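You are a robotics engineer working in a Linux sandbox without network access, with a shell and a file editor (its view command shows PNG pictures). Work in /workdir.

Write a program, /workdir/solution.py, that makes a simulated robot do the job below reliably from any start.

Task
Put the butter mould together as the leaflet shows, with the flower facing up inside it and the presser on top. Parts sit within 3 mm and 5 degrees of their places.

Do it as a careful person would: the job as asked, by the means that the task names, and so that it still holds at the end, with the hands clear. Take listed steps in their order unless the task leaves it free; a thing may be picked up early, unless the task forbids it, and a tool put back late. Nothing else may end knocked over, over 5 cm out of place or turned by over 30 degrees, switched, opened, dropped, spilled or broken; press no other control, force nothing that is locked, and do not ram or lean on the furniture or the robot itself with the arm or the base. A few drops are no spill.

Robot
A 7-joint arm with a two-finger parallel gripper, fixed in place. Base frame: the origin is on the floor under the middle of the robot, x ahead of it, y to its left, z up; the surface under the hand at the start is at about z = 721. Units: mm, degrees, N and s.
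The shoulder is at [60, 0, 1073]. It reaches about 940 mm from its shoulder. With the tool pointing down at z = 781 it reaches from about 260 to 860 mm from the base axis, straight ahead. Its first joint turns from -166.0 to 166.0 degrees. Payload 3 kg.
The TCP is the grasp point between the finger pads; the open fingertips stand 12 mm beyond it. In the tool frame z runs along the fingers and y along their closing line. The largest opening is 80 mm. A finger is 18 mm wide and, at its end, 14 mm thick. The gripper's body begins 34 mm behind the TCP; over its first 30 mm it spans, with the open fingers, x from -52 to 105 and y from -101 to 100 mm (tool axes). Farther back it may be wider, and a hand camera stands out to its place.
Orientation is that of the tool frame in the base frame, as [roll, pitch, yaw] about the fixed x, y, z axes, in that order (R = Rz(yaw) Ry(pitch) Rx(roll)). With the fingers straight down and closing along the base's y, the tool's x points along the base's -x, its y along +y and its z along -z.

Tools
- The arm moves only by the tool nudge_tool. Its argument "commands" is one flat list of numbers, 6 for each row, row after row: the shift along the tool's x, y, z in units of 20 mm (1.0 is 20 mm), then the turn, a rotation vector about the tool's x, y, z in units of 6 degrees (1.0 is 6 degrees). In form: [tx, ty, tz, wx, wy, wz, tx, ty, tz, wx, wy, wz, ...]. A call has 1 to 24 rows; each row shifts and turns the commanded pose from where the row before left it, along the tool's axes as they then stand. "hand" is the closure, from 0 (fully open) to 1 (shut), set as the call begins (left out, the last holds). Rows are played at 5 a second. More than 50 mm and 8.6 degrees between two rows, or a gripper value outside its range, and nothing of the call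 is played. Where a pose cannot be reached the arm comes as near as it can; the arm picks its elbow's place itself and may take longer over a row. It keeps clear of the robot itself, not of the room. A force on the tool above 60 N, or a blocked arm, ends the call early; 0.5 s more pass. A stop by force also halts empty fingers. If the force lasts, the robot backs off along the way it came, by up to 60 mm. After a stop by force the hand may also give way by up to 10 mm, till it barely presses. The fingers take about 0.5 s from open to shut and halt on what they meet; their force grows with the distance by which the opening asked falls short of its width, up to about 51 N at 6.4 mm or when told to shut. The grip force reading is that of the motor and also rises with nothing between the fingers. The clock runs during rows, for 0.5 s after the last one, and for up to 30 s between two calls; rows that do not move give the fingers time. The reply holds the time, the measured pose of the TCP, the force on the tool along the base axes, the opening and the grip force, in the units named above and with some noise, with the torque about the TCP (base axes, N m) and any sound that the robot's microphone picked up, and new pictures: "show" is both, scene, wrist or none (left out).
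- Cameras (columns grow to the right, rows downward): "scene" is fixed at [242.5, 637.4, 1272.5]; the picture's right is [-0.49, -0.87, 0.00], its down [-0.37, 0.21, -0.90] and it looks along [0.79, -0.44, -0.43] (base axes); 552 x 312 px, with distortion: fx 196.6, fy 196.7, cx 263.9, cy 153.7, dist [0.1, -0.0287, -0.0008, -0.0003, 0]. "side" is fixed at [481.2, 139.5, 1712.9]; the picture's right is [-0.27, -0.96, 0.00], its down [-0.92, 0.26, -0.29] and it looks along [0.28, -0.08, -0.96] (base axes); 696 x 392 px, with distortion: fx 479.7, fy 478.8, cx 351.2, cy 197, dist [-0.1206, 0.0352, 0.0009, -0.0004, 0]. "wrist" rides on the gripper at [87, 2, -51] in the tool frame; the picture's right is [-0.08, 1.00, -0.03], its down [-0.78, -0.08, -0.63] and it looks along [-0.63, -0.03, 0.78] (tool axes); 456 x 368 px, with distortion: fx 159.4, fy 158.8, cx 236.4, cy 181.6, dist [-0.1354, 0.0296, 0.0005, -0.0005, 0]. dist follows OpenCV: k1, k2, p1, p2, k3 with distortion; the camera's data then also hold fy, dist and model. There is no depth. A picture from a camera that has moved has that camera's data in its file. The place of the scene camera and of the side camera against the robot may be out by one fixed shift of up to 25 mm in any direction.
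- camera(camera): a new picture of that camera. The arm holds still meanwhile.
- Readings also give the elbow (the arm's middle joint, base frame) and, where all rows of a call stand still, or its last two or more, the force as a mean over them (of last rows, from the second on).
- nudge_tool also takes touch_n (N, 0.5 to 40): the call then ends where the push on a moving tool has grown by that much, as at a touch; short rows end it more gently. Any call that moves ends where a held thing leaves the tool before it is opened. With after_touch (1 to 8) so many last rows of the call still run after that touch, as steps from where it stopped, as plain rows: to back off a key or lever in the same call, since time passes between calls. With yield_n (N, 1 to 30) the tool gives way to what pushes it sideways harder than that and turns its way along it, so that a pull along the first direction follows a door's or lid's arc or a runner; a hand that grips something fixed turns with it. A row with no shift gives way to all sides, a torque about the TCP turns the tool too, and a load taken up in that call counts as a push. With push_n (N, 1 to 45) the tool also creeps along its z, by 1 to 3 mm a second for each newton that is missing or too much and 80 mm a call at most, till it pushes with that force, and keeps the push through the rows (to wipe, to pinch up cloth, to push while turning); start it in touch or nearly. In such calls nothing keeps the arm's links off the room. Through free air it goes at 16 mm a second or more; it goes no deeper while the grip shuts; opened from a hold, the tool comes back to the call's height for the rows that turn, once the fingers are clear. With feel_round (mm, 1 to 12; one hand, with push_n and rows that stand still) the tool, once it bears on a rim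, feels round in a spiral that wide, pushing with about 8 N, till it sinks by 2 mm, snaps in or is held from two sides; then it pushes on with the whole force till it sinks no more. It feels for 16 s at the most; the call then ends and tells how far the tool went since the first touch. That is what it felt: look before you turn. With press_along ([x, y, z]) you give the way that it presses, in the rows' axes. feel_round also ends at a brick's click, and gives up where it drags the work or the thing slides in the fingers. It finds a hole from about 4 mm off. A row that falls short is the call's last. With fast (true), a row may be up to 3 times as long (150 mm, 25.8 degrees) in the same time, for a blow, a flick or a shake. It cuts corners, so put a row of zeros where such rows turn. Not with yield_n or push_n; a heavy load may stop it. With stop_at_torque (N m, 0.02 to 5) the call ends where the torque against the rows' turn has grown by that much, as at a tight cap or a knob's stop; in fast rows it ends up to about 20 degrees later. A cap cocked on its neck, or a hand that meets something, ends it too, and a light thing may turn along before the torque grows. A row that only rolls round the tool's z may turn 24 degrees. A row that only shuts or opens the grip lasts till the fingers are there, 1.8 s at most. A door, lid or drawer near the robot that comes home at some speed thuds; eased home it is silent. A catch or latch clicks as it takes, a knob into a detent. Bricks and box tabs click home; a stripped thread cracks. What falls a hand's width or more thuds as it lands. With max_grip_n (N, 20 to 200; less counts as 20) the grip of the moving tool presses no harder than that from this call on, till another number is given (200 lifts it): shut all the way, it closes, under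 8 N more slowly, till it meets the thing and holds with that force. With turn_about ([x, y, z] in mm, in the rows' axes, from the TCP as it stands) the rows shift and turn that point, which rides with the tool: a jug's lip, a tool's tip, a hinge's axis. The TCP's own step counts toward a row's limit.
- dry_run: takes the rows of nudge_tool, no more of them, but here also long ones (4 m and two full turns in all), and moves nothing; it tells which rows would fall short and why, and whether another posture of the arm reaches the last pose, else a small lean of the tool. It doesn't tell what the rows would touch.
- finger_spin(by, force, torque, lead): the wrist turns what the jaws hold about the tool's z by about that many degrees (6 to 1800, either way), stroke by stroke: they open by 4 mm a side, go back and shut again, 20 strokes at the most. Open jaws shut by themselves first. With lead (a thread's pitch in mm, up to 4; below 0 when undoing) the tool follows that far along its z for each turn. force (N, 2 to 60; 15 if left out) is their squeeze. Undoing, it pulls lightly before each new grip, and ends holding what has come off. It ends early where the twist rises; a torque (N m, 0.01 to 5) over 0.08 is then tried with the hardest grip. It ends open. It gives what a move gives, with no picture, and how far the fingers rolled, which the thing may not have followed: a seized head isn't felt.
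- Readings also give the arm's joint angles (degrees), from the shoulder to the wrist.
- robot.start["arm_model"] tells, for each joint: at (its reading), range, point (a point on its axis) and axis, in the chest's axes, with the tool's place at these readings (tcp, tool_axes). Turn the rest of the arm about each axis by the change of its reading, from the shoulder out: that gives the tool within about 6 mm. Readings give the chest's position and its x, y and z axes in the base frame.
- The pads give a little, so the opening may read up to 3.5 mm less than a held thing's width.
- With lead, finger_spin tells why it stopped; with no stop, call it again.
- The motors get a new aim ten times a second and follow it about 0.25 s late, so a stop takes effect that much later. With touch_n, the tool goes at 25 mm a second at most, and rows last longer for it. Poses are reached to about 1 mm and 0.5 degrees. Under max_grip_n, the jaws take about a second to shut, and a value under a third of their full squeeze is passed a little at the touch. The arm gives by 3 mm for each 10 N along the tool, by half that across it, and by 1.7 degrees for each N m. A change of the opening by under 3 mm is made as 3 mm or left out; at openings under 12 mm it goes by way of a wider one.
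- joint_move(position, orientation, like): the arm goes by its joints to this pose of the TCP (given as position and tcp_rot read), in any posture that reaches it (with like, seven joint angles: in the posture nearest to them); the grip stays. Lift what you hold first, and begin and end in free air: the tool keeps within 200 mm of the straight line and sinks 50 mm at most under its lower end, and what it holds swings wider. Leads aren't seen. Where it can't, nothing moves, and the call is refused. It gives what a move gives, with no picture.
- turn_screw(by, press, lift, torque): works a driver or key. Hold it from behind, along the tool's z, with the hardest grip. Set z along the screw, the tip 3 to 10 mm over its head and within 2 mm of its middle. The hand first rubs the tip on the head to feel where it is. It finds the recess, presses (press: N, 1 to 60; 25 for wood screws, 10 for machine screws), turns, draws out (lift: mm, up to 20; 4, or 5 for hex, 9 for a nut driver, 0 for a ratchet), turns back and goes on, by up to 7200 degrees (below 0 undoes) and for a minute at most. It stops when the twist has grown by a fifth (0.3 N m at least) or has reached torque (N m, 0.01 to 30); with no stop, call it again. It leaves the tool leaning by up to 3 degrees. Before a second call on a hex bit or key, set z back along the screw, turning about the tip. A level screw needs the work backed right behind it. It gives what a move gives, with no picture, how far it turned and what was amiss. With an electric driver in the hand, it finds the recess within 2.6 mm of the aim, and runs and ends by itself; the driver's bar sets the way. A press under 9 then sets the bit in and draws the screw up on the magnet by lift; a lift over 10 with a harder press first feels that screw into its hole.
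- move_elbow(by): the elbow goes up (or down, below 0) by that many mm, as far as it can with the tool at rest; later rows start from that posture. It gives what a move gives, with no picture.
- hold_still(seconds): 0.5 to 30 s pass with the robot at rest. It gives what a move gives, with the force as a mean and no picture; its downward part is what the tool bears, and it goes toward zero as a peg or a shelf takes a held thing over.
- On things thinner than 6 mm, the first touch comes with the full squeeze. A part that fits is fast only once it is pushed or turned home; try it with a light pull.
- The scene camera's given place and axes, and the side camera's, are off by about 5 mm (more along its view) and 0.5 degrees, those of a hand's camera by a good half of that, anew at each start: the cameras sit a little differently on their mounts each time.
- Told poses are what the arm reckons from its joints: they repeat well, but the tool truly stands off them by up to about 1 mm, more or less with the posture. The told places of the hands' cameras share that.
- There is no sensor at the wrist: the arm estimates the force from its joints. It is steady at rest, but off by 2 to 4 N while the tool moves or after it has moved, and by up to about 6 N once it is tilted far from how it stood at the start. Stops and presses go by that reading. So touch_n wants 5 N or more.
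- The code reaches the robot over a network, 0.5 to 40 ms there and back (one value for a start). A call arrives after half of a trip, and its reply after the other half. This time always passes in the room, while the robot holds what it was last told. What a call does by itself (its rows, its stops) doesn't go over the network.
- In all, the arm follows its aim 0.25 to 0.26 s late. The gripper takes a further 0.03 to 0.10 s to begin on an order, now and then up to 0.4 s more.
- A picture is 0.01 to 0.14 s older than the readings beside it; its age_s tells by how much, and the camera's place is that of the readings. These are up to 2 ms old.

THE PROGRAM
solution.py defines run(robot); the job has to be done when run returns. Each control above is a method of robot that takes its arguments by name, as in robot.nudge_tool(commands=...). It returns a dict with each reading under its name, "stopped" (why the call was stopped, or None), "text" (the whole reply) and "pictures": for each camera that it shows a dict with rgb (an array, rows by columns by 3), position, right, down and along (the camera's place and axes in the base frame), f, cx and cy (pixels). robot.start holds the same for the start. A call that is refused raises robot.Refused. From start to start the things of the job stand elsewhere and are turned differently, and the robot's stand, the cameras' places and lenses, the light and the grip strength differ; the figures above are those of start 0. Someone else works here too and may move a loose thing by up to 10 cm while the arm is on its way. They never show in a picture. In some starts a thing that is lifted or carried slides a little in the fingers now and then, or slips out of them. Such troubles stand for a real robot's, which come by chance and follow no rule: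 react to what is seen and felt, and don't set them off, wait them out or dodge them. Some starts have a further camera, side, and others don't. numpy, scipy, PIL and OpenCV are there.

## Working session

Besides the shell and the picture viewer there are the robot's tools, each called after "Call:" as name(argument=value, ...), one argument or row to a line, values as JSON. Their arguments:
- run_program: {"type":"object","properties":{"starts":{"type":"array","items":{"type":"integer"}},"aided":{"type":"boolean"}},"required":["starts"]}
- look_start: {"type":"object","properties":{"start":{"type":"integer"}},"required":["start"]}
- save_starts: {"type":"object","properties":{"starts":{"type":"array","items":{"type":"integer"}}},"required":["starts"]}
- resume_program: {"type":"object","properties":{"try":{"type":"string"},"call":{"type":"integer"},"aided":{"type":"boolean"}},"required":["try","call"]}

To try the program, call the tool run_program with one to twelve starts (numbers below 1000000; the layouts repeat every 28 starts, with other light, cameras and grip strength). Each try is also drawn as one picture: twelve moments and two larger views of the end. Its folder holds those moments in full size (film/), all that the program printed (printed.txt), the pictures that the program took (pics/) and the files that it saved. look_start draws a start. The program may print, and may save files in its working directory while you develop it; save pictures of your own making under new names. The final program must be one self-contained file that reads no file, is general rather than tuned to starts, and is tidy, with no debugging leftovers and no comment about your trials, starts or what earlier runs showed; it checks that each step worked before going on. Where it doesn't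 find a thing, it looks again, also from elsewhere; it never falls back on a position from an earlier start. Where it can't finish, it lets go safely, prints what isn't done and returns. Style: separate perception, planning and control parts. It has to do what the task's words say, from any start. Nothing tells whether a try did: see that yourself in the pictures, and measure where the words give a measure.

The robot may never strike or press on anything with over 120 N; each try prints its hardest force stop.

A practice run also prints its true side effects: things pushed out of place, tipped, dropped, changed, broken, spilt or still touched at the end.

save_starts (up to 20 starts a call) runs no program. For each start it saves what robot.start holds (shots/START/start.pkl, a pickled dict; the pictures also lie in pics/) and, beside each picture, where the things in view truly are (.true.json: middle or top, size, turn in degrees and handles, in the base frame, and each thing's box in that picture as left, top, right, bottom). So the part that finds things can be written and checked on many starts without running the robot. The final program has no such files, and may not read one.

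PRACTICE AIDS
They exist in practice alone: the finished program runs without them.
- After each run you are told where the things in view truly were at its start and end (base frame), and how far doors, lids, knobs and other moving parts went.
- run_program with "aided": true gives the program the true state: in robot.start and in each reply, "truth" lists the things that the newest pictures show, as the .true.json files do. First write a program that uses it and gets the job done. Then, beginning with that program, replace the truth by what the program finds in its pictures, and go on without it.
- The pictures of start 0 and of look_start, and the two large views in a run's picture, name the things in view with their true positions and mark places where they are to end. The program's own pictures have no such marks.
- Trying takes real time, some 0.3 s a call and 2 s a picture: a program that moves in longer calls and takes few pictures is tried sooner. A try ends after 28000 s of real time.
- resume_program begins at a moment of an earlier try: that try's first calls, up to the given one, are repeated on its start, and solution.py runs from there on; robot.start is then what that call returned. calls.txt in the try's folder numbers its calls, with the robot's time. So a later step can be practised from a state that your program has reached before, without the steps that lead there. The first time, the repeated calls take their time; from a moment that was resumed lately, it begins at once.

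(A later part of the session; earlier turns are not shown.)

```bash
cd /workdir && cat src/20_view.py src/30_find.py
```

```text
# ======================================================================================
# Perception
# ======================================================================================

FAR = 3000.0


def tool_pose(reply):
    pose = shift(*reply["position"])
    pose[:3, :3] = Rotation.from_euler("xyz", reply["tcp_rot"], degrees=True).as_matrix()
    return pose


def camera_pose(picture):
    pose = shift(*picture["position"])
    axes = np.column_stack([picture["right"], picture["down"], picture["along"]])
    pose[:3, :3] = Rotation.from_matrix(axes).as_matrix()
    return pose


def sample(image, pixels):
    """The image's values between its pixels."""
    flat = np.asarray(pixels, np.float32).reshape(-1, 2)
    rows = np.resize(flat, (len(flat) // 1024 + 1, 1024, 2))
    values = cv2.remap(image, rows, None, cv2.INTER_LINEAR, borderMode=cv2.BORDER_REPLICATE)
    return values.reshape((-1,) + image.shape[2:])[:len(flat)].reshape(pixels.shape[:-1] + image.shape[2:])


class Lens:
    """The wrist camera: its optics, its told place on the tool, and how far it truly sits from that."""

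    def __init__(self, reply):
        picture = reply["pictures"]["wrist"]
        self.focal = np.array([picture["f"], picture.get("fy", picture["f"])])
        self.centre = np.array([picture["cx"], picture["cy"]])
        self.distortion = np.asarray(picture.get("dist", np.zeros(5)), float)
        self.extent = np.array(picture["rgb"].shape[1::-1])
        self.told = inverse(tool_pose(reply)) @ camera_pose(picture)
        self.error, self.grey = np.eye(4), None
        pixels = np.reshape(np.meshgrid(*map(np.arange, self.extent)), (2, -1))
        flat = np.zeros(pixels.shape)
        for _ in range(50):
            flat = np.clip(flat + 0.5 * (pixels - self._distort(flat)) / self.focal[:, None], -3, 3)
        self.rays = unit(np.vstack([flat, np.ones(flat.shape[1])]).T).reshape(*self.extent[::-1], 3)
        solved = np.hypot(*(pixels - self._distort(flat))) < 0.5
        self.widest = min(np.hypot(*flat)[solved].max(), 1.7)

    @property
    def mount(self):
        return self.told @ self.error

    def _distort(self, flat):
        k1, k2, p1, p2, k3 = self.distortion
        x, y = flat
        r = x * x + y * y
        gain = 1 + r * (k1 + r * (k2 + r * k3))
        bent = np.array([x * gain + 2 * p1 * x * y + p2 * (r + 2 * x * x), y * gain + 2 * p2 * x * y + p1 * (r + 2 * y * y)])
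        return bent * self.focal[:, None] + self.centre[:, None]

    def project(self, points):
        """The pixels of points in the camera's frame, and which of them are in the picture."""
        x, y, z = points.reshape(-1, 3).T
        flat = np.clip(np.array([x, y]) / np.maximum(z, 1.0), -3, 3)
        pixels = self._distort(flat)
        inside = ((pixels > 2) & (pixels < self.extent[:, None] - 3)).all(0) & (z > 10) & ((flat ** 2).sum(0) < self.widest ** 2)
        return pixels.T.reshape(points.shape[:-1] + (2,)), inside.reshape(points.shape[:-1])


class View:
    """A wrist picture, with where the hand was."""

    def __init__(self, reply, lens):
        picture = reply["pictures"]["wrist"]
        self.lens, self.tool, self.told = lens, tool_pose(reply), camera_pose(picture)
        self.rgb = cv2.GaussianBlur(np.asarray(picture["rgb"], np.float32), (0, 0), 0.5)
        self.hand = finger_solids(reply["finger_gap"]) + [PALM]

    @property
    def camera(self):
        return self.told @ self.lens.error

    @property
    def eye(self):
        return self.camera[:3, 3]

    def project(self, points):
        return self.lens.project(apply(inverse(self.camera), points))

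    def free_way(self, points, bodies):
        """The share of the way to each point that is free of the hand and the bodies."""
        share = np.ones(len(points))
        eye, rays = self.eye, unit(points - self.eye)
        local = apply(inverse(self.tool), np.vstack([eye, points]))
        for solid in self.hand:
            share = np.minimum(share, solid.entry(local[0], local[1:]))
        for body in bodies:
            pose = self.tool @ body.pose if body.held else body.pose
            way = pose[:3, 3] - eye
            near = np.flatnonzero(way @ way - (rays @ way) ** 2 < body.half @ body.half)
            local = apply(inverse(pose), np.vstack([eye, points[near]])) / body.size
            for solid in body.shape.solids if len(near) else ():
                share[near] = np.minimum(share[near], solid.entry(local[0], local[1:]))
        return share

    def shows(self, points, bodies):
        """Which of the points are in the picture, and behind neither the hand nor the bodies."""
        shown = self.project(points)[1]
        shown[shown] = self.free_way(points[shown], bodies) == 1
        return shown

    def depth(self, bodies):
        """A picture of how far it is to the hand or the nearest body."""
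        rays = unit(self.lens.rays[1::3, 1::3]) * FAR
        share = self.free_way(apply(self.camera, rays.reshape(-1, 3)), bodies).reshape(rays.shape[:2])
        return np.kron(share * FAR, np.ones((3, 3))).astype(np.float32)

    @cached_property
    def tones(self):
        """Each pixel's brightness, red over green and green over blue: logarithms, against the table's."""
        red, green, blue = np.moveaxis(np.log((self.rgb + 6) / (self.lens.grey + 6)), -1, 0)
        return np.dstack([(red + green + blue) / 3, red - green, green - blue]).astype(np.float32)

    @cached_property
    def colours(self):
        """How much each pixel looks like WOOD, BROWN, GREEN and PAPER."""
        light, red, yellow = np.moveaxis(self.tones, -1, 0)
        tint, glare = np.abs(red) + np.abs(yellow), np.maximum(light - 0.3, 0)
        return np.array([ramp(red + yellow + glare / 2, 0.21, 0.35) * ramp(red + glare / 2, -0.08, 0),
                         ramp(red, 0.12, 0.22) * ramp(light, 0.6, 0.3),
                         ramp(red, -0.02, -0.09) * ramp(yellow, 0.12, 0.28),
                         ramp(light, 0.15, 0.35) * ramp(tint, 0.5, 0.35)])

    @cached_property
    def masks(self):
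        """A picture of the kit's colours, without grain and shading."""
        return np.dstack(self.colours[[WOOD, GREEN]] * 100 + 50).astype(np.float32)

    @cached_property
    def grain(self):
        """At each pixel, the way in which it gets brighter."""
        slope = np.dstack(np.gradient(cv2.GaussianBlur(np.log(self.rgb.mean(2) + 10), (0, 0), 0.7)))
        return slope / np.sqrt(dot(slope, slope) + 0.02 ** 2)[..., None]


class Outline:
    """The edges of a body that a view should show, and where the view does show them."""

    def __init__(self, view, body, bodies):
        self.view, self.body = view, body
        shape, pose = body.shape, body.pose
        to_eye = unit(apply(inverse(pose), view.eye) - shape.points * body.size)
        a, b = (to_eye * shape.normals_a).sum(1), (to_eye * shape.normals_b).sum(1)
        sharp = (shape.normals_a * shape.normals_b).sum(1) < 0.75
        rim = a * b < 0
        index = np.flatnonzero(rim | (sharp & (a > 0)))
        proud = apply(pose, shape.points[index] * body.size + 0.1 * (shape.normals_a + shape.normals_b)[index])
        index = index[view.shows(proud, [body] + [o for o in bodies if o is not body])]
        self.points, self.rim = shape.points[index], rim[index]
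        pixels = self.pixels()
        along = view.project(apply(pose, (self.points + shape.tangents[index]) * body.size))[0] - pixels
        self.normals = unit(along) @ np.array([[0.0, 1.0], [-1.0, 0.0]])
        self.worth = np.minimum(np.linalg.norm(along, axis=1), 1.5) * np.where(self.rim, 1.0, 0.5)
        self.worth *= self._distinctness(pixels, along)
        self.found, self.contrast = pixels, np.zeros(len(pixels))

    def _distinctness(self, pixels, along):
        """Less than 1 where another edge runs so close beside that the two blur into one."""
        if not len(pixels):
            return 1.0
        way = pixels[None] - pixels[:, None]
        across = np.abs(np.einsum("ijk,ik->ij", way, self.normals))
        level = np.abs(np.einsum("ijk,ik->ij", way, unit(along))) < 1.3 * np.linalg.norm(along, axis=1)[:, None]
        beside = level & (across < 2.6) & (np.abs(self.normals @ self.normals.T) > 0.9)
        return 1 / (1 + (np.where(beside, across, 0).max(1) / np.where(self.rim, 1.0, 0.4)) ** 2)

    def pixels(self):
        return self.view.project(apply(self.body.pose, self.points * self.body.size))[0]

    def measure(self, reach):
        """Looks across each edge, so many pixels far, for the likeliest step in colour; if far, for the rim alone."""
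        pixels, offsets, coarse = self.pixels(), steps(reach + 1.5, 0.5), reach > 4
        line = pixels[:, None] + offsets[:, None] * self.normals[:, None]
        along = self.normals[:, None, ::-1] * (1, -1)
        colours = sum(sample(self.view.masks if coarse else self.view.rgb, line + k * along) for k in (-1, 0, 1)) / 3
        slope = np.linalg.norm(colours[:, 3:] - colours[:, :-3], axis=-1) / 1.5
        offsets = (offsets[3:] + offsets[:-3]) / 2
        contrast = slope / (np.linalg.norm(colours[:, 3:] + colours[:, :-3], axis=-1) / 2 + 40)
        peak = (slope[:, 1:-1] >= slope[:, :-2]) & (slope[:, 1:-1] > slope[:, 2:])
        merit = peak * np.minimum(contrast[:, 1:-1], 0.3) * np.exp(-(offsets[1:-1] / reach) ** 2)
        row, best = np.arange(len(pixels)), merit.argmax(1) + 1
        before, here, after = slope[row, best - 1], slope[row, best], slope[row, best + 1]
        fine = np.clip(0.5 * (after - before) / (2 * here - before - after + 1e-6), -0.5, 0.5)
        self.found = pixels + (offsets[best] + 0.5 * fine)[:, None] * self.normals
        self.contrast = contrast[row, best] * peak[row, best - 1] * (self.rim if coarse else 1)

    def misses(self):
        return ((self.found - self.pixels()) * self.normals).sum(1)

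    def slopes(self):
        """The edge points in the base frame, and by how many pixels each moves across its edge per mm."""
        points = apply(self.body.pose, self.points * self.body.size)
        moved = self.view.project(points[:, None] + 0.01 * np.eye(3))[0] - self.view.project(points)[0][:, None]
        return points, np.einsum("ijk,ik->ij", moved, self.normals) / 0.01


def effect(frame, points, slopes):
    """How the edge points move in the picture with each shift along, and turn about, a frame's axes."""
    slopes = slopes @ frame[:3, :3]
    return np.hstack([slopes, np.radians(np.cross(apply(inverse(frame), points), slopes))])


def trust(outline, misses, reach):
    """The weight of each measured edge point."""
    return outline.worth * np.clip(outline.contrast / 0.12, 0, 1) ** 2 / (1 + (misses / (0.3 * reach)) ** 2) ** 2


def fit(views, group, bodies, freedom, reaches=(4, 3, 2, 1.5, 1.5)):
    """Moves a group of bodies as one until its edges lie on those in the views.

    freedom says how far the first body may be off: three shifts and three turns.
    """
    total, outlines, stale = np.zeros(6), [], True
    prior, pivot = np.diag(1 / np.square(freedom)), levelling(group[0].pose)
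    for reach in reaches:
        if stale:
            outlines, drawn = [Outline(v, b, bodies) for v in views for b in group], total.copy()
            outlines = [o for o in outlines if len(o.points)]
        for outline in outlines:
            outline.measure(reach)
        for _ in range(2):
            normal, pull = prior.copy(), -prior @ total
            for outline in outlines:
                rows, misses = effect(group[0].pose @ pivot, *outline.slopes()), outline.misses()
                weighted = rows.T * trust(outline, misses, reach)
                normal, pull = normal + weighted @ rows, pull + weighted @ misses
            step = np.linalg.solve(normal, pull)
            frame = group[0].pose @ pivot
            for body in group:
                body.pose = frame @ twist(step) @ inverse(frame) @ body.pose
            total += step
        stale = np.abs(total - drawn).max() > 1


def calibrate(views, bodies, reaches):
    """Fits the camera's true mount, the kit's size, the table's height and the upright bodies' places together."""
    lens, count = views[0].lens, len(bodies)
    freedom = np.r_[[3, 3, 3, 0.4, 0.4, 0.4], 0.05, 20, [20, 20, 10] * count, [0.3, 0.3, 0.3, 0.04, 0.04, 0.04] * len(views)]
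    prior, total = np.diag(1 / np.square(freedom)), np.zeros(len(freedom))
    for reach in reaches:
        outlines = [(i, j, Outline(v, b, bodies)) for i, v in enumerate(views) for j, b in enumerate(bodies)]
        outlines = [entry for entry in outlines if len(entry[2].points)]
        for _, _, outline in outlines:
            outline.measure(reach)
        for _ in range(2):
            normal, pull = prior.copy(), -prior @ total
            for i, j, outline in outlines:
                (points, slopes), misses = outline.slopes(), outline.misses()
                growth = ((points - bodies[j].middle + bodies[j].half[2] * Z) * slopes).sum(1)
                rows = np.column_stack([-effect(views[i].camera, points, slopes), growth, slopes[:, 2],
                                        effect(bodies[j].pose, points, slopes)[:, (0, 1, 5)],
                                        -effect(views[i].tool, points, slopes)])
                own = np.r_[0:8, 8 + 3 * j + np.arange(3), 8 + 3 * count + 6 * i + np.arange(6)]
                weighted = rows.T * trust(outline, misses, reach)
                normal[np.ix_(own, own)] += weighted @ rows
                pull[own] += weighted @ misses
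            step = np.linalg.solve(normal, pull)
            total += step
            lens.error = lens.error @ twist(step[:6])
            for body, (x, y, yaw) in zip(bodies, step[8:8 + 3 * count].reshape(-1, 3)):
                body.pose = raised(body.pose @ shift(x, y) @ turn(yaw * Z), step[7] + step[6] * body.half[2])
                body.size *= 1 + step[6]
            for view, six in zip(views, step[8 + 3 * count:].reshape(-1, 6)):
                view.told = view.tool @ twist(six) @ inverse(view.tool) @ view.told
    return total


def agreement(views, body, bodies):
    """The share of a body's edges that the views show where they should be."""
    seen = due = 0.0
    for view in views:
        outline = Outline(view, body, bodies)
        if len(outline.points):
            outline.measure(2)
            worth = outline.worth * np.where(outline.rim, 1.0, 0.5)
            seen += worth @ ((np.abs(outline.misses()) < 1.2) & (outline.contrast > 0.045))
            due += worth.sum()
    return seen / (due + 2)


def in_sight(views, body, bodies, share=0.12):
    """Whether this share of a body's surface should show in at least two of the views."""
    points = apply(body.pose, (body.shape.skin + 0.2 * body.shape.skin_normals) * body.size)
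    return sum(view.shows(thinned(points, 300), bodies).mean() > share for view in views) >= min(2, len(views))


class Relief:
    """How high things stand at each place, in cells of a millimetre."""

    CORNER, CELLS = np.array([0, -900]), np.array([1300, 2000])

    def __init__(self, table, bodies):
        heights = table.heights()
        self.widened = {0: heights}
        for body in bodies:
            eye = body.middle + 1e6 * Z
            for solid in body.shape.solids:
                corners = self.cells(apply(body.pose, solid.corners * body.size))
                cells = grid(*[np.arange(c.min(), c.max() + 1) for c in corners]).astype(int)
                floor = np.column_stack([cells + self.CORNER + 0.5, np.full(len(cells), table.height)])
                local = apply(inverse(body.pose), np.vstack([eye, floor])) / body.size
                tops = eye[2] + solid.entry(local[0], local[1:]) * (table.height - eye[2])
                heights[tuple(cells.T)] = np.maximum(heights[tuple(cells.T)], tops)

    def cells(self, points):
        return tuple(np.clip((points[..., i] - self.CORNER[i]).astype(int), 0, self.CELLS[i] - 1) for i in (0, 1))

    def height(self, points, margin=0):
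        """The highest thing within the margin of each point."""
        if margin not in self.widened:
            self.widened[margin] = cv2.dilate(self.widened[0], np.ones((2 * margin + 1,) * 2))
        return self.widened[margin][self.cells(points)]

    def clearance(self, poses, cloud, margin=0):
        """For each pose, how far the cloud could sink."""
        def least(some):
            points = apply(some, cloud)
            return (points[..., 2] - self.height(points, margin)).min(1)
        return in_batches(least, poses)


class Table:
    """The table's height, how far it extends, and where things that are not of the kit stand on it."""

    STEP, CLUTTER_HEIGHT = 5, 175.0

    def __init__(self, height):
        self.height = height
        self.top = self.bare = self.clutter = np.zeros(Relief.CELLS // self.STEP, np.uint8)

    def points(self):
        return grid(*[c + np.arange(0, n, self.STEP) for c, n in zip(Relief.CORNER, Relief.CELLS)], [self.height])

    def spots(self, border=0):
        """Points all over the top, this far from its edge at least."""
        return self.points()[cv2.erode(self.top, self.disc(border)).ravel() > 0]

    def covered(self):
        return self.points()[(self.top > self.bare).ravel()]

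    def heights(self):
        clutter = cv2.resize(self.clutter, None, None, self.STEP, self.STEP, cv2.INTER_NEAREST)
        return clutter * np.float32(self.CLUTTER_HEIGHT) + np.float32(self.height)

    def disc(self, radius):
        return cv2.getStructuringElement(cv2.MORPH_ELLIPSE, (2 * radius // self.STEP + 1,) * 2)

    def grey(self, views):
        """The table's colour, which is the coolest in front of the robot."""
        points = self.points()[::11]
        points = points[np.abs(np.linalg.norm(points[:, :2], axis=1) - 600) < 200]
        colours = np.vstack([sample(view.rgb, view.project(points[view.shows(points, [])])[0]) for view in views])
        warmth = (colours[:, 0] + 6) / (colours[:, 2] + 6)
        return np.median(colours[warmth <= np.quantile(warmth, 0.6)], axis=0)

    def chart(self, views, bodies, with_clutter=False):
        """Finds the top by its colour. Clutter is whatever covers it, other than the bodies."""
        points = self.points()
        warmth = np.full(len(points), np.inf)
        for view in views:
            shown = view.shows(points, bodies)
            light, red, yellow = cv2.split(cv2.GaussianBlur(view.tones, (0, 0), 1.5))
            picture = red + yellow + np.maximum(light - 0.4, 0) + np.maximum(-0.9 - light, 0)
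            warmth[shown] = np.minimum(warmth[shown], sample(picture, view.project(points[shown])[0]))
        bare = np.abs(warmth) < 0.1
        warmth = (warmth - points @ np.linalg.lstsq(points[bare], warmth[bare], rcond=None)[0]).reshape(self.top.shape)
        self.bare, taken = (cv2.morphologyEx(mask.astype(np.uint8), cv2.MORPH_OPEN, self.disc(20))
                            for mask in (warmth < 0.07, np.isfinite(warmth) & (warmth > 0.08)))
        _, patches, measures, _ = cv2.connectedComponentsWithStats(self.bare)
        areas = np.r_[0, measures[1:, cv2.CC_STAT_AREA]]
        large = (areas >= areas.max() / 4)[patches].astype(np.uint8)
        self.top = cv2.fillPoly(np.zeros_like(taken), [cv2.convexHull(cv2.findNonZero(large))], 1)
        self.clutter = cv2.dilate(cv2.morphologyEx(taken * self.top * with_clutter, cv2.MORPH_OPEN, self.disc(20)), self.disc(20))


class Finder:
    """Makes, rates and improves guesses of a body's pose, by the colours in it and on both sides of its rim."""

    def __init__(self, views, body, bodies, least_rim=4):
        self.views, self.body, self.bodies, self.least_rim = views, body, bodies, least_rim
        self.depths = [view.depth([other for other in bodies if other is not body]) for view in views]
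        self.random = np.random.default_rng(0)
        self.probes = thinned(np.arange(len(body.shape.points)), 150)
        self.radius = np.linalg.norm(body.half)
        self.blur = np.clip(self.radius / 12, 4, 14)

    def tinge(self, points, colours):
        """How much the points have their colours, in the views where nothing known hides them.

        Green counts for more, as the stands are largely hidden by the parts in them.
        """
        total = count = 0.0
        for view, depth in zip(self.views, self.depths):
            pixels, shown = view.project(points)
            at = tuple((pixels * shown[:, None] + 0.5).astype(int).T[::-1])
            shown &= depth[at] > np.linalg.norm(points - view.eye, axis=1)
            total, count = total + shown * view.colours[(colours, *at)], count + shown
        return np.minimum(np.where(colours == GREEN, 2.5, 1) * total / (count + 0.2), 1)

    def scatter(self, relief, spots, ups, count):
        """The likelier of many random poses: at the spots, with one of these directions up, let down onto what is there."""
        shape, size = self.body.shape, self.body.size
        spots = self.random.choice(spots, count) + self.random.uniform(-0.5, 0.5, (count, 3)) * Table.STEP
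        poses = turn(np.outer(self.random.uniform(0, 360, count), Z)) @ self.random.choice(turn(swing(np.array(ups), Z)), count)
        poses[:, :3, 3] = spots
        poses[:, 2, 3] -= relief.clearance(poses, np.vstack([thinned(shape.corners, 24), thinned(shape.points, 70)]) * size)
        index = self.random.choice(len(shape.skin), 14)
        probes = np.vstack([shape.skin[index] * size + depth * shape.skin_normals[index] for depth in (-4, 2 * self.blur)])

        def standing_out(some):
            tinges = self.tinge(apply(some, probes).reshape(-1, 3), np.tile(shape.skin_colours[index], 2 * len(some)))
            return tinges.reshape(len(some), 2, -1).mean(2) @ (1, -0.7)
        return poses[np.argsort(-in_batches(standing_out, poses))[:500 + count // 30]]

    def rate(self, poses, blur=0.0):
        """For each pose, the share of the rim that the views bear out to within blur."""
        def share(some):
            borne, due = sum(self._rim(view, depth, some, blur) for view, depth in zip(self.views, self.depths))
            return borne / (due + self.least_rim)
        return in_batches(share, poses)

    def _rim(self, view, depth, poses, blur):
        shape, lens = self.body.shape, view.lens
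        points, a, b = shape.points[self.probes] * self.body.size, shape.normals_a[self.probes], shape.normals_b[self.probes]
        poses = inverse(view.camera) @ poses
        eyes = -np.einsum("nji,nj->ni", poses[:, :3, :3], poses[:, :3, 3])
        n, k = np.nonzero((eyes @ a.T - dot(points, a)) * (eyes @ b.T - dot(points, b)) < 0)
        rays = points[k] - eyes[n]
        far = np.sqrt(dot(rays, rays))
        out = np.cross(shape.tangents[self.probes][k], rays)
        length = np.sqrt(dot(out, out)) + 1e-9
        out *= (np.sign(dot(out, (a + b)[k])) * np.maximum(blur, 1.5 * far / lens.focal[0]) / length)[:, None]
        rays, out = (np.einsum("nij,nj->ni", poses[n, :3, :3], v) for v in (rays, out))
        (inner, inner_shown), (outer, outer_shown) = lens.project(rays - out), lens.project(rays + out)
        shown = inner_shown & outer_shown
        inner, outer = (tuple((pixels[shown] + 0.5).astype(int).T[::-1]) for pixels in (inner, outer))
        colour = shape.colours[self.probes][k[shown]]
        step = (view.tones[inner] - view.tones[outer]) * (1, 2, 2)
        evidence = view.colours[(colour, *inner)] * ramp(np.sqrt(dot(step, step)), 0.08, 0.45)
        evidence *= 1 - 0.35 * view.colours[(colour, *outer)] * (depth[outer] == FAR)
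        weight = (length / far)[shown] * (depth[inner] > far[shown] - 4)
        return np.array([np.bincount(n[shown], w, len(poses)) for w in (weight * evidence, weight)])

    def peaks(self, poses, count):
        """The best of the poses, no two of them alike."""
        poses = poses[np.argsort(-self.rate(poses, self.blur))[:2000]]
        marks = np.hstack([poses[:, :3, 3], np.abs(poses[:, :3, :3]) @ self.body.half])
        left = np.ones(len(poses), bool)
        for _ in range(count):
            if left.any():
                best = left.argmax()
                left &= np.linalg.norm(marks - marks[best], axis=1) > 2.5 * self.blur
                yield poses[best]

    def improve(self, pose, spread, blurs, count=150):
        """The best pose that is found from this one by random steps, which shrink with the blur."""
        poses, pivot = pose[None], levelling(pose)
        for blur in blurs:
            best = poses[np.argsort(-self.rate(poses, blur))[:count // 25]]
            leaps = twist(self.random.normal(size=(count, 6)) * spread * blur / blurs[0])
            poses = np.vstack([best, np.resize(best, leaps.shape) @ pivot @ leaps @ inverse(pivot)])
        return poses[self.rate(poses, blurs[-1]).argmax()]

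    def best(self, poses, freedom, count):
        """The two best poses that can be reached from so many peaks among these."""
        spread = np.where(np.array(freedom) > 1, np.repeat([self.blur, np.degrees(self.blur / self.radius)], 3), 0)
        blurs = self.blur * np.array([1, 0.8, 0.6, 0.45, 0.3])
        found = np.array([self.improve(pose, spread, blurs) for pose in self.peaks(poses, count)]).reshape(-1, 4, 4)
        return found[np.argsort(-self.rate(found, blurs[-1]))[:2]]

    def quality(self, pose):
        """How well the views bear out the body in this pose, by its colours and its edges."""
        others = [other for other in self.bodies if other is not self.body]
        return (self.rate(pose[None])[0] + agreement(self.views, self.body.at(pose), others)) / 2


def carry(group, pose):
    """Moves a group of bodies as one, so that the first has this pose."""
    change = pose @ inverse(group[0].pose)
    for body in group:
        body.pose = change @ body.pose


def track(views, group, bodies, freedom):
    """Finds a group of bodies again near where it was. Returns how well the views bear out its first body."""
    first = group[0]
    finder, results = Finder(views, first, bodies), []
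    for guess, bonus in ((first.pose, 0.04), (finder.improve(first.pose, 1.5 * np.array(freedom), (4, 3, 2, 1.2), 300), 0)):
        if not results or max(apart(guess, results[0][2])) > 1.5:
            carry(group, guess)
            fit(views, group, bodies, freedom)
            quality = finder.quality(first.pose)
            results.append((quality + bonus, quality, first.pose))
    _, quality, pose = max(results, key=lambda result: result[0])
    carry(group, pose)
    return quality


def slide_between(before, after, part, bodies):
    """How a held part has slid in the tool frame between two views, as told by its grain."""
    lens, depth = before.lens, before.depth([part])
    own = depth < before.depth([body for body in bodies if body is not part])
    inside = np.argwhere(cv2.erode(own.astype(np.uint8), np.ones((5, 5)), borderValue=0))
    if len(inside) < 100:
        return np.eye(4)
    at = tuple(thinned(inside, 2000).T)
    points, grain = apply(lens.mount, lens.rays[at] * depth[at][:, None]), before.grain[at]
    down = across(-before.tool[2, :3] - after.tool[2, :3], Y)

    def slides(rows):
        """The poses for rows of a drop, a drift and a swing about the pads."""
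        return shift(*(rows[:, :2] @ [down, np.cross(Y, down)] + 4 * Z).T) @ turn(rows[:, 2:] * Y) @ shift(z=-4)

    def likeness(rows):
        seen = sample(after.grain, lens.project(apply(inverse(lens.mount) @ slides(rows), points))[0])
        match = dot(seen, grain).sum(1) / np.sqrt(dot(seen, seen).sum(1) * dot(grain, grain).sum() + 1e-9)
        return match - np.abs(rows) @ (0.003, 0.01, 0.003)

    best = np.zeros(3)
    for rows in (grid(np.arange(22), [0], steps(30, 1.5)), grid(steps(1.5, 0.5), steps(2, 0.5), steps(2, 0.5))):
        scores = in_batches(likeness, best + rows, 100)
        best = best + rows[scores.argmax()]
    return slides(best[None])[0] if scores.max() > likeness(np.zeros((1, 3)))[0] + 0.16 else np.eye(4)
```

```bash
cd /workdir && cat src/35_scene.py src/40_plan.py src/50_arm.py
```

```text
# How far a body may be from where it is thought to be: three shifts and three turns.
ON_TABLE = (3, 3, 0.05, 0.005, 0.005, 2)
IN_SLOT = (2, 2, 0.3, 1.5, 0.1, 1.5)
IN_MOULD = (1, 1, 1, 1, 1, 1)
BARELY = (0.3, 0.3, 0.3, 0.3, 0.3, 0.3)
ANYHOW = (3, 3, 3, 3, 3, 3)
# How well pictures bear out a body: enough to keep it, to accept it for want of better, and to search no further.
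SEEN, FOUND, WELL_SEEN = 0.45, 0.58, 0.85

Find = namedtuple("Find", "quality body")


def best_first(finds):
    return sorted(finds, key=lambda find: -find.quality)


class Scene:
    """What is known of the things on the table."""

    KIT = ("board", "leaflet", "long stand", "side", "side", "short stand", "end", "end", "presser", "plate", "yoke", "yoke")

    def __init__(self, lens):
        self.lens, self.table = lens, Table(NOMINAL_TABLE)
        self.bodies, self.seated, self.lost = [], [], []

    def all(self, kind):
        return [body for body in self.bodies if body.kind == kind]

    def loose(self, kind):
        return [body for body in self.all(kind) if body not in self.seated]

    def missing(self):
        return lacking(self.KIT, self.bodies)

    def to_do(self):
        return lacking(ORDER, self.seated)

    @property
    def board(self):
        return next(iter(self.all("board")), None)

    @property
    def size(self):
        return self.board.size if self.board else NOMINAL_SIZE

    def relief(self, *left_out):
        return Relief(self.table, [body for body in self.bodies if body not in left_out and not body.held])

    def slots(self, kind):
        """The places of this kind of part in its stand's frame, each both ways round."""
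        slot = shift(0, STAND_SLOT_Y * self.size, (STAND_SLOT_FLOOR + SHAPES[kind].high[2]) * self.size)
        return combined([slot, HALF_TURN @ slot], [np.eye(4), HALF_TURN])

    def seats(self, kind):
        """The places of this kind of part in the board's frame, each in every way that the part fits it."""
        seat = SEATS[kind].copy()
        seat[:3, 3] *= self.size
        twins = [seat, HALF_TURN @ seat][:ORDER.count(kind)]
        return combined(twins, [np.eye(4)] if kind == "side" else [np.eye(4), HALF_TURN])

    def nearest_seat(self, part):
        return min(self.board.pose @ self.seats(part.kind), key=lambda seat: sum(apart(seat, part.pose)))

    def in_stand(self, part):
        return any(max(apart(slot, part.pose)) < 8 for stand in self.all(STANDS.get(part.kind))
                   for slot in stand.pose @ self.slots(part.kind))

    def group(self, body):
        """A body, and the parts that go with it if it is moved."""
        if body.kind == "board":
            return [body] + self.seated
        return [body] + [part for part in self.bodies if STANDS.get(part.kind) == body.kind and self.in_stand(part)]

    def freedom(self, body):
        if self.in_stand(body):
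            return IN_SLOT
        feet = np.sort(body.corners()[:, 2])[:3] - self.table.height
        if any(np.abs(feet - level).max() < 1 for level in (0, 2 * SHAPES["board"].high[2] * self.size)):
            return ON_TABLE
        return IN_MOULD if body.kind in ORDER and self.misfit(body) < 1 else ANYHOW

    def upright(self):
        return [body for body in self.bodies if body.kind != "leaflet" and not body.held and body.pose[2, 2] > 0.99]

    def in_way_of(self, part):
        """The parts round a part that may be set aside for it, those that go in last first."""
        later = ORDER[ORDER.index(part.kind):]
        near = [body for body in self.bodies if body is not part and body.kind in later and body.distance(part.cloud()).min() < 90]
        return sorted(near, key=lambda body: -later.index(body.kind) if body in self.seated else apart(body.pose, part.pose)[0])

    def calibrate(self, views, bodies, reaches):
        calibrate(views, bodies, reaches)
        self.table.height = self.board.corners()[:, 2].min()

    def track(self, views, body):
        freedom = self.freedom(body)
        return track(views, self.group(body), self.bodies, BARELY if freedom == ANYHOW and len(views) == 1 else freedom)

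    def misfit(self, part):
        """How many times the tolerance a part is off its nearest seat."""
        return np.divide(apart(self.nearest_seat(part), part.pose), SEAT_TOLERANCE).max() if self.board else np.inf

    def judge(self, views, part):
        """Notes whether a part sits in its place: as it was measured, or as the views bear that out just as well."""
        self.seated = [body for body in self.seated if body is not part]
        if self.misfit(part) < 3:
            finder, seat = Finder(views, part, self.bodies), self.nearest_seat(part)
            if self.misfit(part) < 0.7 or finder.quality(seat) > finder.quality(part.pose) - 0.1:
                part.pose = seat
                self.seated.append(part)

    def lose(self, body):
        self.bodies.remove(body)
        self.seated = [part for part in self.seated if part is not body]
        self.lost.append(body)

    def has_room_for(self, body):
        flesh = apply(body.pose, body.shape.flesh * body.size)
        return all((other.distance(flesh) < 0).mean() < 0.1 for other in self.bodies if not other.held)

    def update(self, views):
        """Checks all that the views show, and searches for what isn't where it was or isn't known yet."""
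        for carrier in self.all("board") + self.all("long stand") + self.all("short stand"):
            if in_sight(views, carrier, self.bodies) and self.track(views, carrier) < FOUND:
                self.follow(views, self.group(carrier))
        for part in [body for body in self.bodies if body.kind in ORDER and not body.held]:
            if in_sight(views, part, self.bodies):
                if self.track(views, part) < (SEEN if part in self.seated else WELL_SEEN):
                    self.lose(part)
                else:
                    self.judge(views, part)
        self.discover(views, self.missing())

    def follow(self, views, group):
        """Searches for the board or a stand, which has been moved with all that is in it."""
        self.bodies, everything = [body for body in self.bodies if body not in group], self.bodies
        finds = self.search(views, group[0].kind)
        self.bodies = everything
        if finds:
            carry(group, min(finds[0].body.pose @ [np.eye(4), HALF_TURN], key=lambda pose: apart(pose, group[0].pose)[1]))
        for body in [] if finds else group:
            self.lose(body)

    def discover(self, views, kinds):
        """Searches for bodies of these kinds. Doubtful parts have to make do with what the clear ones leave."""
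        doubtful = []
        for kind in kinds:
            finds = self.search_leaflet(views) if kind == "leaflet" else self.search(views, kind)
            if finds and (kind not in ORDER or finds[0].quality > WELL_SEEN):
                self.accept(views, finds[0].body)
            else:
                doubtful += finds
        for _, body in best_first(doubtful):
            if body.kind in self.missing() and self.has_room_for(body) and in_sight(views, body, self.bodies + [body]):
                self.accept(views, body)

    def accept(self, views, body):
        self.bodies.append(body)
        self.lost = [old for old in self.lost if old.kind in self.missing()]
        if body.kind in ORDER:
            self.judge(views, body)

    def search(self, views, kind):
        """What may be one more body of this kind, the likeliest first."""
        body = Body(kind, np.eye(4), self.size)
        finder, finds = Finder(views, body, self.bodies), []
        for poses, freedom, favour in self.guesses(finder):
            for body.pose in poses:
                fit(views, [body], self.bodies, freedom)
                quality = finder.quality(body.pose) + favour
                if quality > (FOUND if kind in ORDER else SEEN) and self.has_room_for(body):
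                    finds.append(Find(quality, body.at(body.pose)))
            if any(find.quality > WELL_SEEN for find in finds):
                break
        return best_first(finds)

    def guesses(self, finder):
        """Poses in which a missing body may be, in lots from the likeliest on, each with its freedom and favour."""
        body, relief = finder.body, self.relief()
        lost = [old for old in self.lost if old.kind == body.kind and body.kind in ORDER]
        for old in lost:
            yield [old.pose], self.freedom(old), 0.05
        for stand in self.all(STANDS.get(body.kind)):
            yield stand.pose @ self.slots(body.kind)[::2], IN_SLOT, 0.05
        if lost and self.board:
            yield self.board.pose @ self.seats(body.kind), IN_MOULD, 0
        spots, ups, poses = self.table.spots(), UPS.get(body.kind, [Z]), []
        bare = spots[relief.height(spots, 3) < self.table.height + 1]
        core = min(body.shape.solids, key=lambda solid: solid.distance(np.zeros((1, 3)))[0])
        for up in ups:
            likely = bare[finder.tinge(bare - (body.shape.corners @ up).min() * body.size * Z, core.colour) > 0.45]
            if len(likely):
                count = int(np.clip(len(likely) * 1000 / finder.blur ** 2, 1000, 30000))
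                poses += list(finder.best(finder.scatter(relief, likely, [up], count), ON_TABLE, 3))
        yield poses, ON_TABLE, 0
        for old in lost:
            near = old.middle + finder.random.normal(size=(5000, 3)) * 45
            for ways in (ups, unit(finder.random.normal(size=(2000, 3)))):
                yield finder.best(finder.scatter(relief, near, ways, 100000), ANYHOW, 12), ANYHOW, -0.05

    def search_leaflet(self, views):
        """The leaflet has a size of its own, stands well back and about faces the robot."""
        spots, finds = self.table.covered(), []
        spots = thinned(spots[np.linalg.norm(spots[:, :2], axis=1) > 500], 900)
        poses = combined(shift(*spots.T) @ turn(np.outer(bearing(spots.T) - 90, Z)), turn(np.outer(steps(24, 8), Z)))
        for size in (1.05, 0.95, 1.0, 1.1, 1.15):
            body = Body("leaflet", np.eye(4), size)
            finder = Finder(views, body, self.bodies, least_rim=60)
            poses = finder.best(raised(poses, self.table.height + body.half[2] - poses[:, 2, 3]), ON_TABLE, 4)
            finds += [Find(rate, body.at(pose)) for rate, pose in zip(finder.rate(poses, 3), poses) if rate > 0.4]
        return best_first(finds)

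# ======================================================================================
# Planning
# ======================================================================================

SHOULDER = np.array([60.0, 0.0, 1073.0])
UPPER_ARM, FOREARM, FOREARM_KINK, WRIST_OFFSET, HAND_LENGTH = 326.6, 392.8, 12.1, 88.0, 207.0
TAKE_PLAYS, RELEASE_PLAYS = (20.0, 9.0), (16.0, 7.0)

# A place for a part: on which body (None for the table), how it lies there, and how deep it goes in.
Place = namedtuple("Place", "anchor pose entry")
# Ways of holding a part: tool poses in its frame with their costs, its width there, and the fingers' opening.
Grips = namedtuple("Grips", "poses costs width opening")
Move = namedtuple("Move", "grip width opening place cost")


def where(place):
    return place.pose if place.anchor is None else place.anchor.pose @ place.pose


def azimuth(point):
    return bearing(point - SHOULDER)


def posture(poses):
    """For tool poses, with the elbow up: the arm's stretch, and the wrist's swivel, bend and roll."""
    axis = poses[..., :3, 2]
    flange = poses[..., :3, 3] - HAND_LENGTH * axis - SHOULDER
    forearm = unit(flange)
    for _ in range(4):
        wrist = flange - WRIST_OFFSET * across(forearm, axis)
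        stretch = np.linalg.norm(wrist, axis=-1)
        cosine = (stretch ** 2 + FOREARM ** 2 - UPPER_ARM ** 2) / (2 * stretch * FOREARM)
        droop = (np.arccos(np.clip(cosine, -1, 1)) + np.radians(FOREARM_KINK))[..., None]
        forearm = np.cos(droop) * unit(wrist) + np.sin(droop) * across(-Z, unit(wrist))
    offset = across(forearm, axis)
    swivel = np.arccos(np.clip(dot(across(axis, forearm), across(-Z, forearm)), -1, 1))
    roll = np.arctan2(-dot(offset, poses[..., :3, 1]), -dot(offset, poses[..., :3, 0]))
    bend = np.arccos(np.clip(dot(axis, forearm), -1, 1))
    return stretch, np.degrees(swivel), np.degrees(bend), wrap(45 - np.degrees(roll)) - 45


def strain(poses):
    """How near tool poses bring the arm to its limits; infinite beyond them."""
    stretch, swivel, bend, roll = posture(poses)
    nearness = np.array([ramp(stretch, 675, 715), ramp(stretch, 300, 250), ramp(swivel, 80, 115), ramp(bend, 28, 12),
                         ramp(bend, 150, 170), ramp(roll, 90, 112), ramp(roll, -180, -202)])
    return np.where(nearness.max(0) < 1, 4 * (nearness ** 2).sum(0), np.inf)


def lean_of(poses):
    return np.degrees(np.arccos(np.clip(-poses[..., 2, 2], -1, 1)))


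def tool_at(position, heading, lean=np.zeros(3)):
    """The tool turned to a heading while it points down, then leant by a rotation vector."""
    return shift(*position) @ turn(lean) @ turn(heading * Z) @ DOWN


def heading_and_lean(pose):
    """Undoes tool_at. The heading counts whole turns as the arm's last joint needs them."""
    lean = swing(-Z, pose[:3, 2])
    heading = bearing((turn(-lean) @ pose @ DOWN)[:3, 0])
    unwound = azimuth(pose[:3, 3]) - posture(pose)[3]
    return unwound + wrap(heading - unwound), lean


class Hand:
    """The room that the hand needs."""

    def __init__(self, lens):
        self.solids = hand_solids(lens.mount[:3, 3])
        fingers, body = Shape(finger_solids(2.0)), Shape(self.solids, 14.0)
        self.fingers = np.vstack([fingers.corners, fingers.points[::2], fingers.skin[fingers.skin_normals[:, 2] > 0.5]])
        self.body = np.vstack([body.corners, body.points[body.points[:, 2] > -110][::4],
                               body.points[body.points[:, 2] <= -110][::12], body.skin[body.skin_normals[:, 2] > 0.5]])

    def finger_cloud(self, gap):
        return self.fingers + np.outer(np.sign(self.fingers[:, 1]) * (gap / 2 - 1), Y)

    def cloud(self, gap):
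        return np.vstack([self.finger_cloud(gap), self.body])

    def crowding(self, relief, poses, gap, wanted=True):
        """How near things come to the hand in these poses; infinite where they touch, or the pose isn't wanted."""
        cost = np.full(len(poses), np.inf)
        free = np.flatnonzero(np.broadcast_to(wanted, len(poses)))
        free = free[relief.clearance(poses[free], self.finger_cloud(gap), 1) > 1.3]
        free = free[relief.clearance(poses[free], self.body, 3) > 3]
        cost[free] = 3 * ramp(relief.clearance(poses[free], self.body, 14), 8, -8)
        return cost

    def clears(self, part, grips):
        """With which grips the part stays clear of the palm and the camera."""
        def least(some):
            points = apply(inverse(some), np.vstack([thinned(part.shape.corners, 30), thinned(part.shape.points, 80)]) * part.size)
            near = np.minimum(*[solid.distance(points.reshape(-1, 3)) for solid in self.solids[:2]])
            return near.reshape(points.shape[:2]).min(1)
        return in_batches(least, grips) > 3


def route(relief, cloud, start, goal):
    """Tool poses that lead up, over everything and down to the goal. cloud is what moves with the tool."""
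    (heading_a, lean_a), (heading_b, lean_b) = heading_and_lean(start), heading_and_lean(goal)
    a, b = np.r_[start[:3, 3], heading_a, lean_a], np.r_[goal[:3, 3], heading_b, lean_b]
    sweep = np.linalg.norm((b - a)[3:])

    def poses(count):
        return np.array([tool_at(row[:3], row[3], row[4:]) for row in np.linspace(a, b, int(count) + 2)])

    fine = poses((np.linalg.norm((b - a)[:2]) + 2 * sweep) / 15)
    needed = fine[:, 2, 3] - relief.clearance(fine, cloud, 14) + 18
    a[2], b[2] = max(a[2], needed.max()), max(b[2], needed.max())
    return [*poses(sweep / 40), goal]


def viewpoint(lens, relief, cloud, target, distance, heading, pitch):
    """A tool pose that shows the target: as near as may be to this heading from its azimuth, and this pitch."""
    out = azimuth(target)
    swerve, stoop, back = grid(steps(40, 20), np.arange(0, 50, 10), np.arange(-80, 300, 40)).T
    poses = turn(np.outer(stoop, direction(out - 90))) @ turn(np.outer(out + heading + swerve, Z)) @ DOWN @ turn(pitch * Y)
    sight = apply(poses @ lens.mount, [distance * unit(Z - 0.18 * Y)])[:, 0]
    poses[:, :3, 3] = target - sight - np.outer(back, direction(out))
    poses = raised(poses, np.maximum(25 - relief.clearance(poses, cloud, 14), 0))
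    return poses[np.argmin(2 * strain(poses) + (swerve / 25) ** 2 + (stoop / 20) ** 2 + (back / 50) ** 2)]


def effort(poses):
    return strain(poses) + (lean_of(poses) / 22) ** 2


def grips_along(part, axis, width, points):
    """The grips along one closing line that cover enough of the part: tool poses in its frame, and their costs."""
    approach = X if abs(axis[2]) > 0.5 else -Z
    square = np.eye(4)
    square[:3, :3] = np.column_stack([np.cross(axis, approach), axis, approach])
    turns = combined(combined(turn(np.outer(np.arange(0, 360, 5), axis)), square), [np.eye(4), HALF_TURN])
    backs, skin = np.arange(0, 16, 1.5), (width / 2 - 3) * part.size

    def cover(poses):
        pads = apply(poses, grid([-skin, skin], [-6, 0, 6], [-4, 1, 6, 10.5])[:, (1, 0, 2)]) / part.size
        return (part.shape.distance(pads.reshape(-1, 3)) < 0.5).reshape(-1, 2, 12).mean(2).min(1)

    grips = combined(combined(shift(*points.T * part.size), turns[lean_of(part.pose @ turns) < 92]), shift(z=-backs))
    lever, depth = np.linalg.norm(grips[:, :2, 3], axis=1), dot(grips[:, :3, 3], grips[:, :3, 2])
    costs = (lever / 25) ** 2 + 0.02 * depth + 0.05 * np.resize(backs, len(grips))
    firm = cover(grips) >= 0.25
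    rolls = np.array([0.0] if part.kind == "presser" else [0.0, -4, 4, -8, 8, -14, 14])
    grips = combined(grips[firm], shift(z=6) @ turn(np.outer(rolls, X)) @ shift(z=-6))
    covers = cover(grips)
    costs = (costs[firm, None] + (rolls / 2.5) ** 2).ravel() + 4 * (1 - covers) ** 2
    return grips[covers >= 0.25], costs[covers >= 0.25]


def grips_on(hand, part):
    """The ways of holding a part whose closing line is about level as it lies."""
    for axis, width, points in HOLDS[part.kind]:
        if abs(part.pose[2, :3] @ axis) < 0.7:
            poses, costs = grips_along(part, axis, width, points)
            clear = hand.clears(part, poses)
            yield Grips(poses[clear], costs[clear], width * part.size, WIDEST_GAP)


def takes(hand, relief, pose, all_grips):
    """Those of the grips with which a part in this pose can be taken."""
    for grips in all_grips:
        poses = pose @ grips.poses
        costs = grips.costs + effort(poses)
        for play in TAKE_PLAYS:
            opening = min(grips.width + play, WIDEST_GAP)
            total = costs + hand.crowding(relief, poses, opening, np.isfinite(costs))
            good = np.isfinite(total)
            if good.any():
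                yield Grips(grips.poses[good], total[good], grips.width, opening)
            costs = np.where(good, np.inf, costs + 1.5)


def moves(hand, relief, all_grips, places):
    """The best move for each lot of grips and each place, the best of them first."""
    found = []
    for grips in all_grips:
        for place in places:
            poses = where(place) @ grips.poses
            costs = grips.costs + effort(poses)
            order = np.argsort(costs)[:np.isfinite(costs).sum()]
            for some in np.split(order, np.arange(300, len(order), 300)):
                total = costs[some] + hand.crowding(relief, poses[some], grips.width + min(RELEASE_PLAYS))
                if np.isfinite(total).any():
                    found.append(Move(grips.poses[some[total.argmin()]], grips.width, grips.opening, place, total.min()))
                    break
    return sorted(found, key=lambda move: move.cost)


def is_sure(part, move):
    """A part turns unforeseeably in a skew grip, so from there it goes to the table if it can stand on that."""
    skew = part.kind in ("plate", "yoke") and np.abs(move.grip[:3, 1]).max() < np.cos(np.radians(6))
    return move.place.anchor is None or not skew


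def places_in(relief, part, anchors, poses, entry):
    """Those of the poses on the anchors that are open from above."""
    places = [Place(anchor, pose, entry * part.size) for anchor in anchors for pose in poses]
    return [place for place in places if relief.clearance(where(place)[None], part.shape.flesh * part.size)[0] > 0]


def free_spot(scene, relief):
    """The middle of a free stretch of the table within easy reach."""
    spots = scene.table.spots(70)[::3]
    room = sum(relief.height(spots, margin) < scene.table.height + 1 for margin in (70, 100, 135, 180))
    out = np.linalg.norm((spots - SHOULDER)[:, :2], axis=1)
    off = np.linalg.norm(spots - (scene.board.middle if scene.board else spots), axis=1)
    return spots[np.argmin(((out - 500) / 110) ** 2 + off / 200 + np.take((99, 9, 3, 1, 0), room))]


def places_on_table(scene, relief, part, ups):
    """Places on the table, with one of these directions of the part up."""
    turns = combined(turn(np.outer(np.arange(0, 360, 20), Z)), turn(swing(np.array(ups), Z)))
    poses = shift(*free_spot(scene, relief)) @ raised(turns, -apply(turns, part.shape.corners * part.size)[..., 2].min(1))
    return [Place(None, pose, 0.0) for pose in poses]


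def rests(scene, relief, part):
    """Places where a part can stand upright, out of the way."""
    if part.kind in STANDS:
        return places_in(relief, part, scene.all(STANDS[part.kind]), scene.slots(part.kind), STAND_SLOT_DEPTH)
    return places_on_table(scene, relief, part, [Z])


def stages(scene, relief, part, direct):
    """Lots of places for a part, from its seat back to those from which it has to be taken anew, once or twice."""
    seats = places_in(relief, part, [scene.board], scene.seats(part.kind), ENTRIES[part.kind])
    if direct:
        yield seats
    yield rests(scene, relief, part)
    if not direct and not part.held:
        yield seats
    for ups in ([X, -X], [Y, -Y], [-Z]) if part.kind != "presser" else [UPS["presser"][1:]]:
        yield places_on_table(scene, relief, part, ups)


def fingertips_on(hand, relief, point, way):
    """The best tool pose that has the shut fingers' lowest edge on the point and can go this way, or None."""
    leans = turn(apply(turn(azimuth(point) * Z), grid(steps(30, 10), np.arange(10, -50, -5), [0])))
    poses = combined(leans, turn(np.outer(np.arange(0, 360, 15), Z)) @ DOWN)
    tips = apply(poses, grid((-9, 9), (-14, 14), [FINGERTIP]))
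    weights = np.exp(-tips[..., 2:])
    poses[:, :3, 3] = point - (tips * weights).sum(1) / weights.sum(1)
    costs = np.zeros(len(poses))
    for on_way in (shift(*share * way) @ poses for share in np.linspace(0, 1, 7)):
        costs += effort(on_way)
        costs += hand.crowding(relief, on_way, 0, np.isfinite(costs))
    return poses[costs.argmin()] if np.isfinite(costs).any() else None


def drag(hand, scene, part):
    """How to draw a part that can't be taken to where it can: a tool pose that presses on it and the way, or None."""
    relief, all_grips = scene.relief(part), list(grips_on(hand, part))
    plain = [Grips(*(rows[np.argsort(grips.costs + lean_of(part.pose @ grips.poses) / 10)[:150]] for rows in grips[:2]), *grips[2:])
             for grips in takes(hand, Relief(Table(scene.table.height), []), shift(*(X * 550 - part.middle)[:2]) @ part.pose, all_grips)]
    top = np.r_[part.middle[:2], scene.relief().height(part.middle)]
    ways = np.array([length * direction(angle) for length, angle in grid(np.arange(20, 200, 15), np.arange(0, 360, 15))])
    found = []
    for way in ways:
        slide = shift(*np.outer(np.linspace(0, 1, 12)[1:], way).T)
        if relief.clearance(slide, part.cloud(), 0).min() > -2 and relief.clearance(slide[3:], part.cloud(), 8).min() > -2:
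            least = min((grips.costs.min() for grips in takes(hand, relief, slide[-1] @ part.pose, plain)), default=np.inf)
            found.append((least + np.linalg.norm(way) / 40, way))
    for cost, way in sorted(found, key=lambda entry: entry[0])[:12]:
        pose = fingertips_on(hand, relief, top, way) if np.isfinite(cost) else None
        if pose is not None:
            return pose, way
    return None

# ======================================================================================
# Control
# ======================================================================================

class Setback(Exception):
    """A step didn't go as planned, and has to begin with a new look."""


def split(start, poses, step, degrees):
    """The way from start through the poses, in rows of at most this length and turn."""
    way = [start]
    for pose in poses:
        a, (distance, angle) = way[-1], apart(way[-1], pose)
        count = int(np.ceil(max(distance / step, angle / degrees) - 1e-6))
        for share in np.linspace(0, 1, count + 1)[1:]:
            way.append(shift(*share * (pose - a)[:3, 3]) @ a @ turn(share * turn_of(inverse(a) @ pose)))
    return np.array(way)


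def commands(way):
    rows = inverse(way[:-1]) @ way[1:]
    return np.hstack([rows[:, :3, 3] / 20, turn_of(rows) / 6]).ravel().tolist()


class Arm:
    """Moves the tool, and keeps track of the pose that it was told to take."""

    ROWS, STILL_ROWS = 24, 2

    def __init__(self, robot):
        self.robot, self.reply = robot, robot.start
        self.aim, self.doubt = self.pose, np.array([0.05, 0.01])

    @property
    def pose(self):
        return tool_pose(self.reply)

    @property
    def gap(self):
        return self.reply["finger_gap"]

    def reaches(self, poses):
        way = split(self.aim, poses, 1000, 60)[:self.ROWS + 1]
        try:
            return len(way) < 2 or not self.robot.dry_run(commands=commands(way)).get("would fall short")
        except self.robot.Refused:
            return False

    def lift_elbow(self):
        """Brings the elbow back up if it has drifted far to one side."""
        if abs(self.reply["joint angles"][2]) > 65:
            self.reply = self.robot.move_elbow(by=150)

    def follow(self, poses, step=40.0, gap=None, touch=None, show=False):
        """Goes through the poses. Returns False if it was stopped or fell short."""
        way = split(self.aim, poses, step, 8.0)
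        still = self.STILL_ROWS if show or len(way) < 2 else 0
        way = np.vstack([way] + [way[-1:]] * still)
        options = {} if gap is None else {"hand": float(np.clip(1 - gap / WIDEST_GAP, 0, 1))}
        if touch:
            options["touch_n"] = touch
        for first in range(0, len(way) - 1, self.ROWS):
            rows = way[first:first + self.ROWS + 1]
            if show and first + len(rows) == len(way):
                options["show"] = "wrist"
            self.reply = self.robot.nudge_tool(commands=commands(rows), **options)
            if not self._arrived(rows):
                return False
        return True

    def _arrived(self, rows):
        distance, angle = apart(self.pose, rows[-1])
        if self.reply["stopped"] or distance > 6 or angle > 3:
            way = split(rows[0], rows[1:], 0.5, 0.5)
            nearest = way[np.abs(way - self.pose).dot([50, 50, 50, 1]).sum(1).argmin()]
            on_way = "on the row's line" in (self.reply["stopped"] or "")
            self.aim, self.doubt = (nearest, self.doubt + (0.1, 0)) if on_way else (self.pose, np.ones(2))
            return False
        # Rows count from the last told pose, which isn't reported: the readings slowly correct the guess at it.
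        self.doubt = self.doubt + np.square(np.multiply(apart(rows[0], rows[-1]), (0.002, 0.0005))) + (0.002, 0.0002)
        gain = self.doubt / (self.doubt + (0.15, 0.08))
        self.doubt = self.doubt * (1 - gain)
        self.aim = (shift(*gain[0] * (self.pose - rows[-1])[:3, 3]) @ rows[-1]
                    @ turn(gain[1] * turn_of(inverse(rows[-1]) @ self.pose)))
        return True
```

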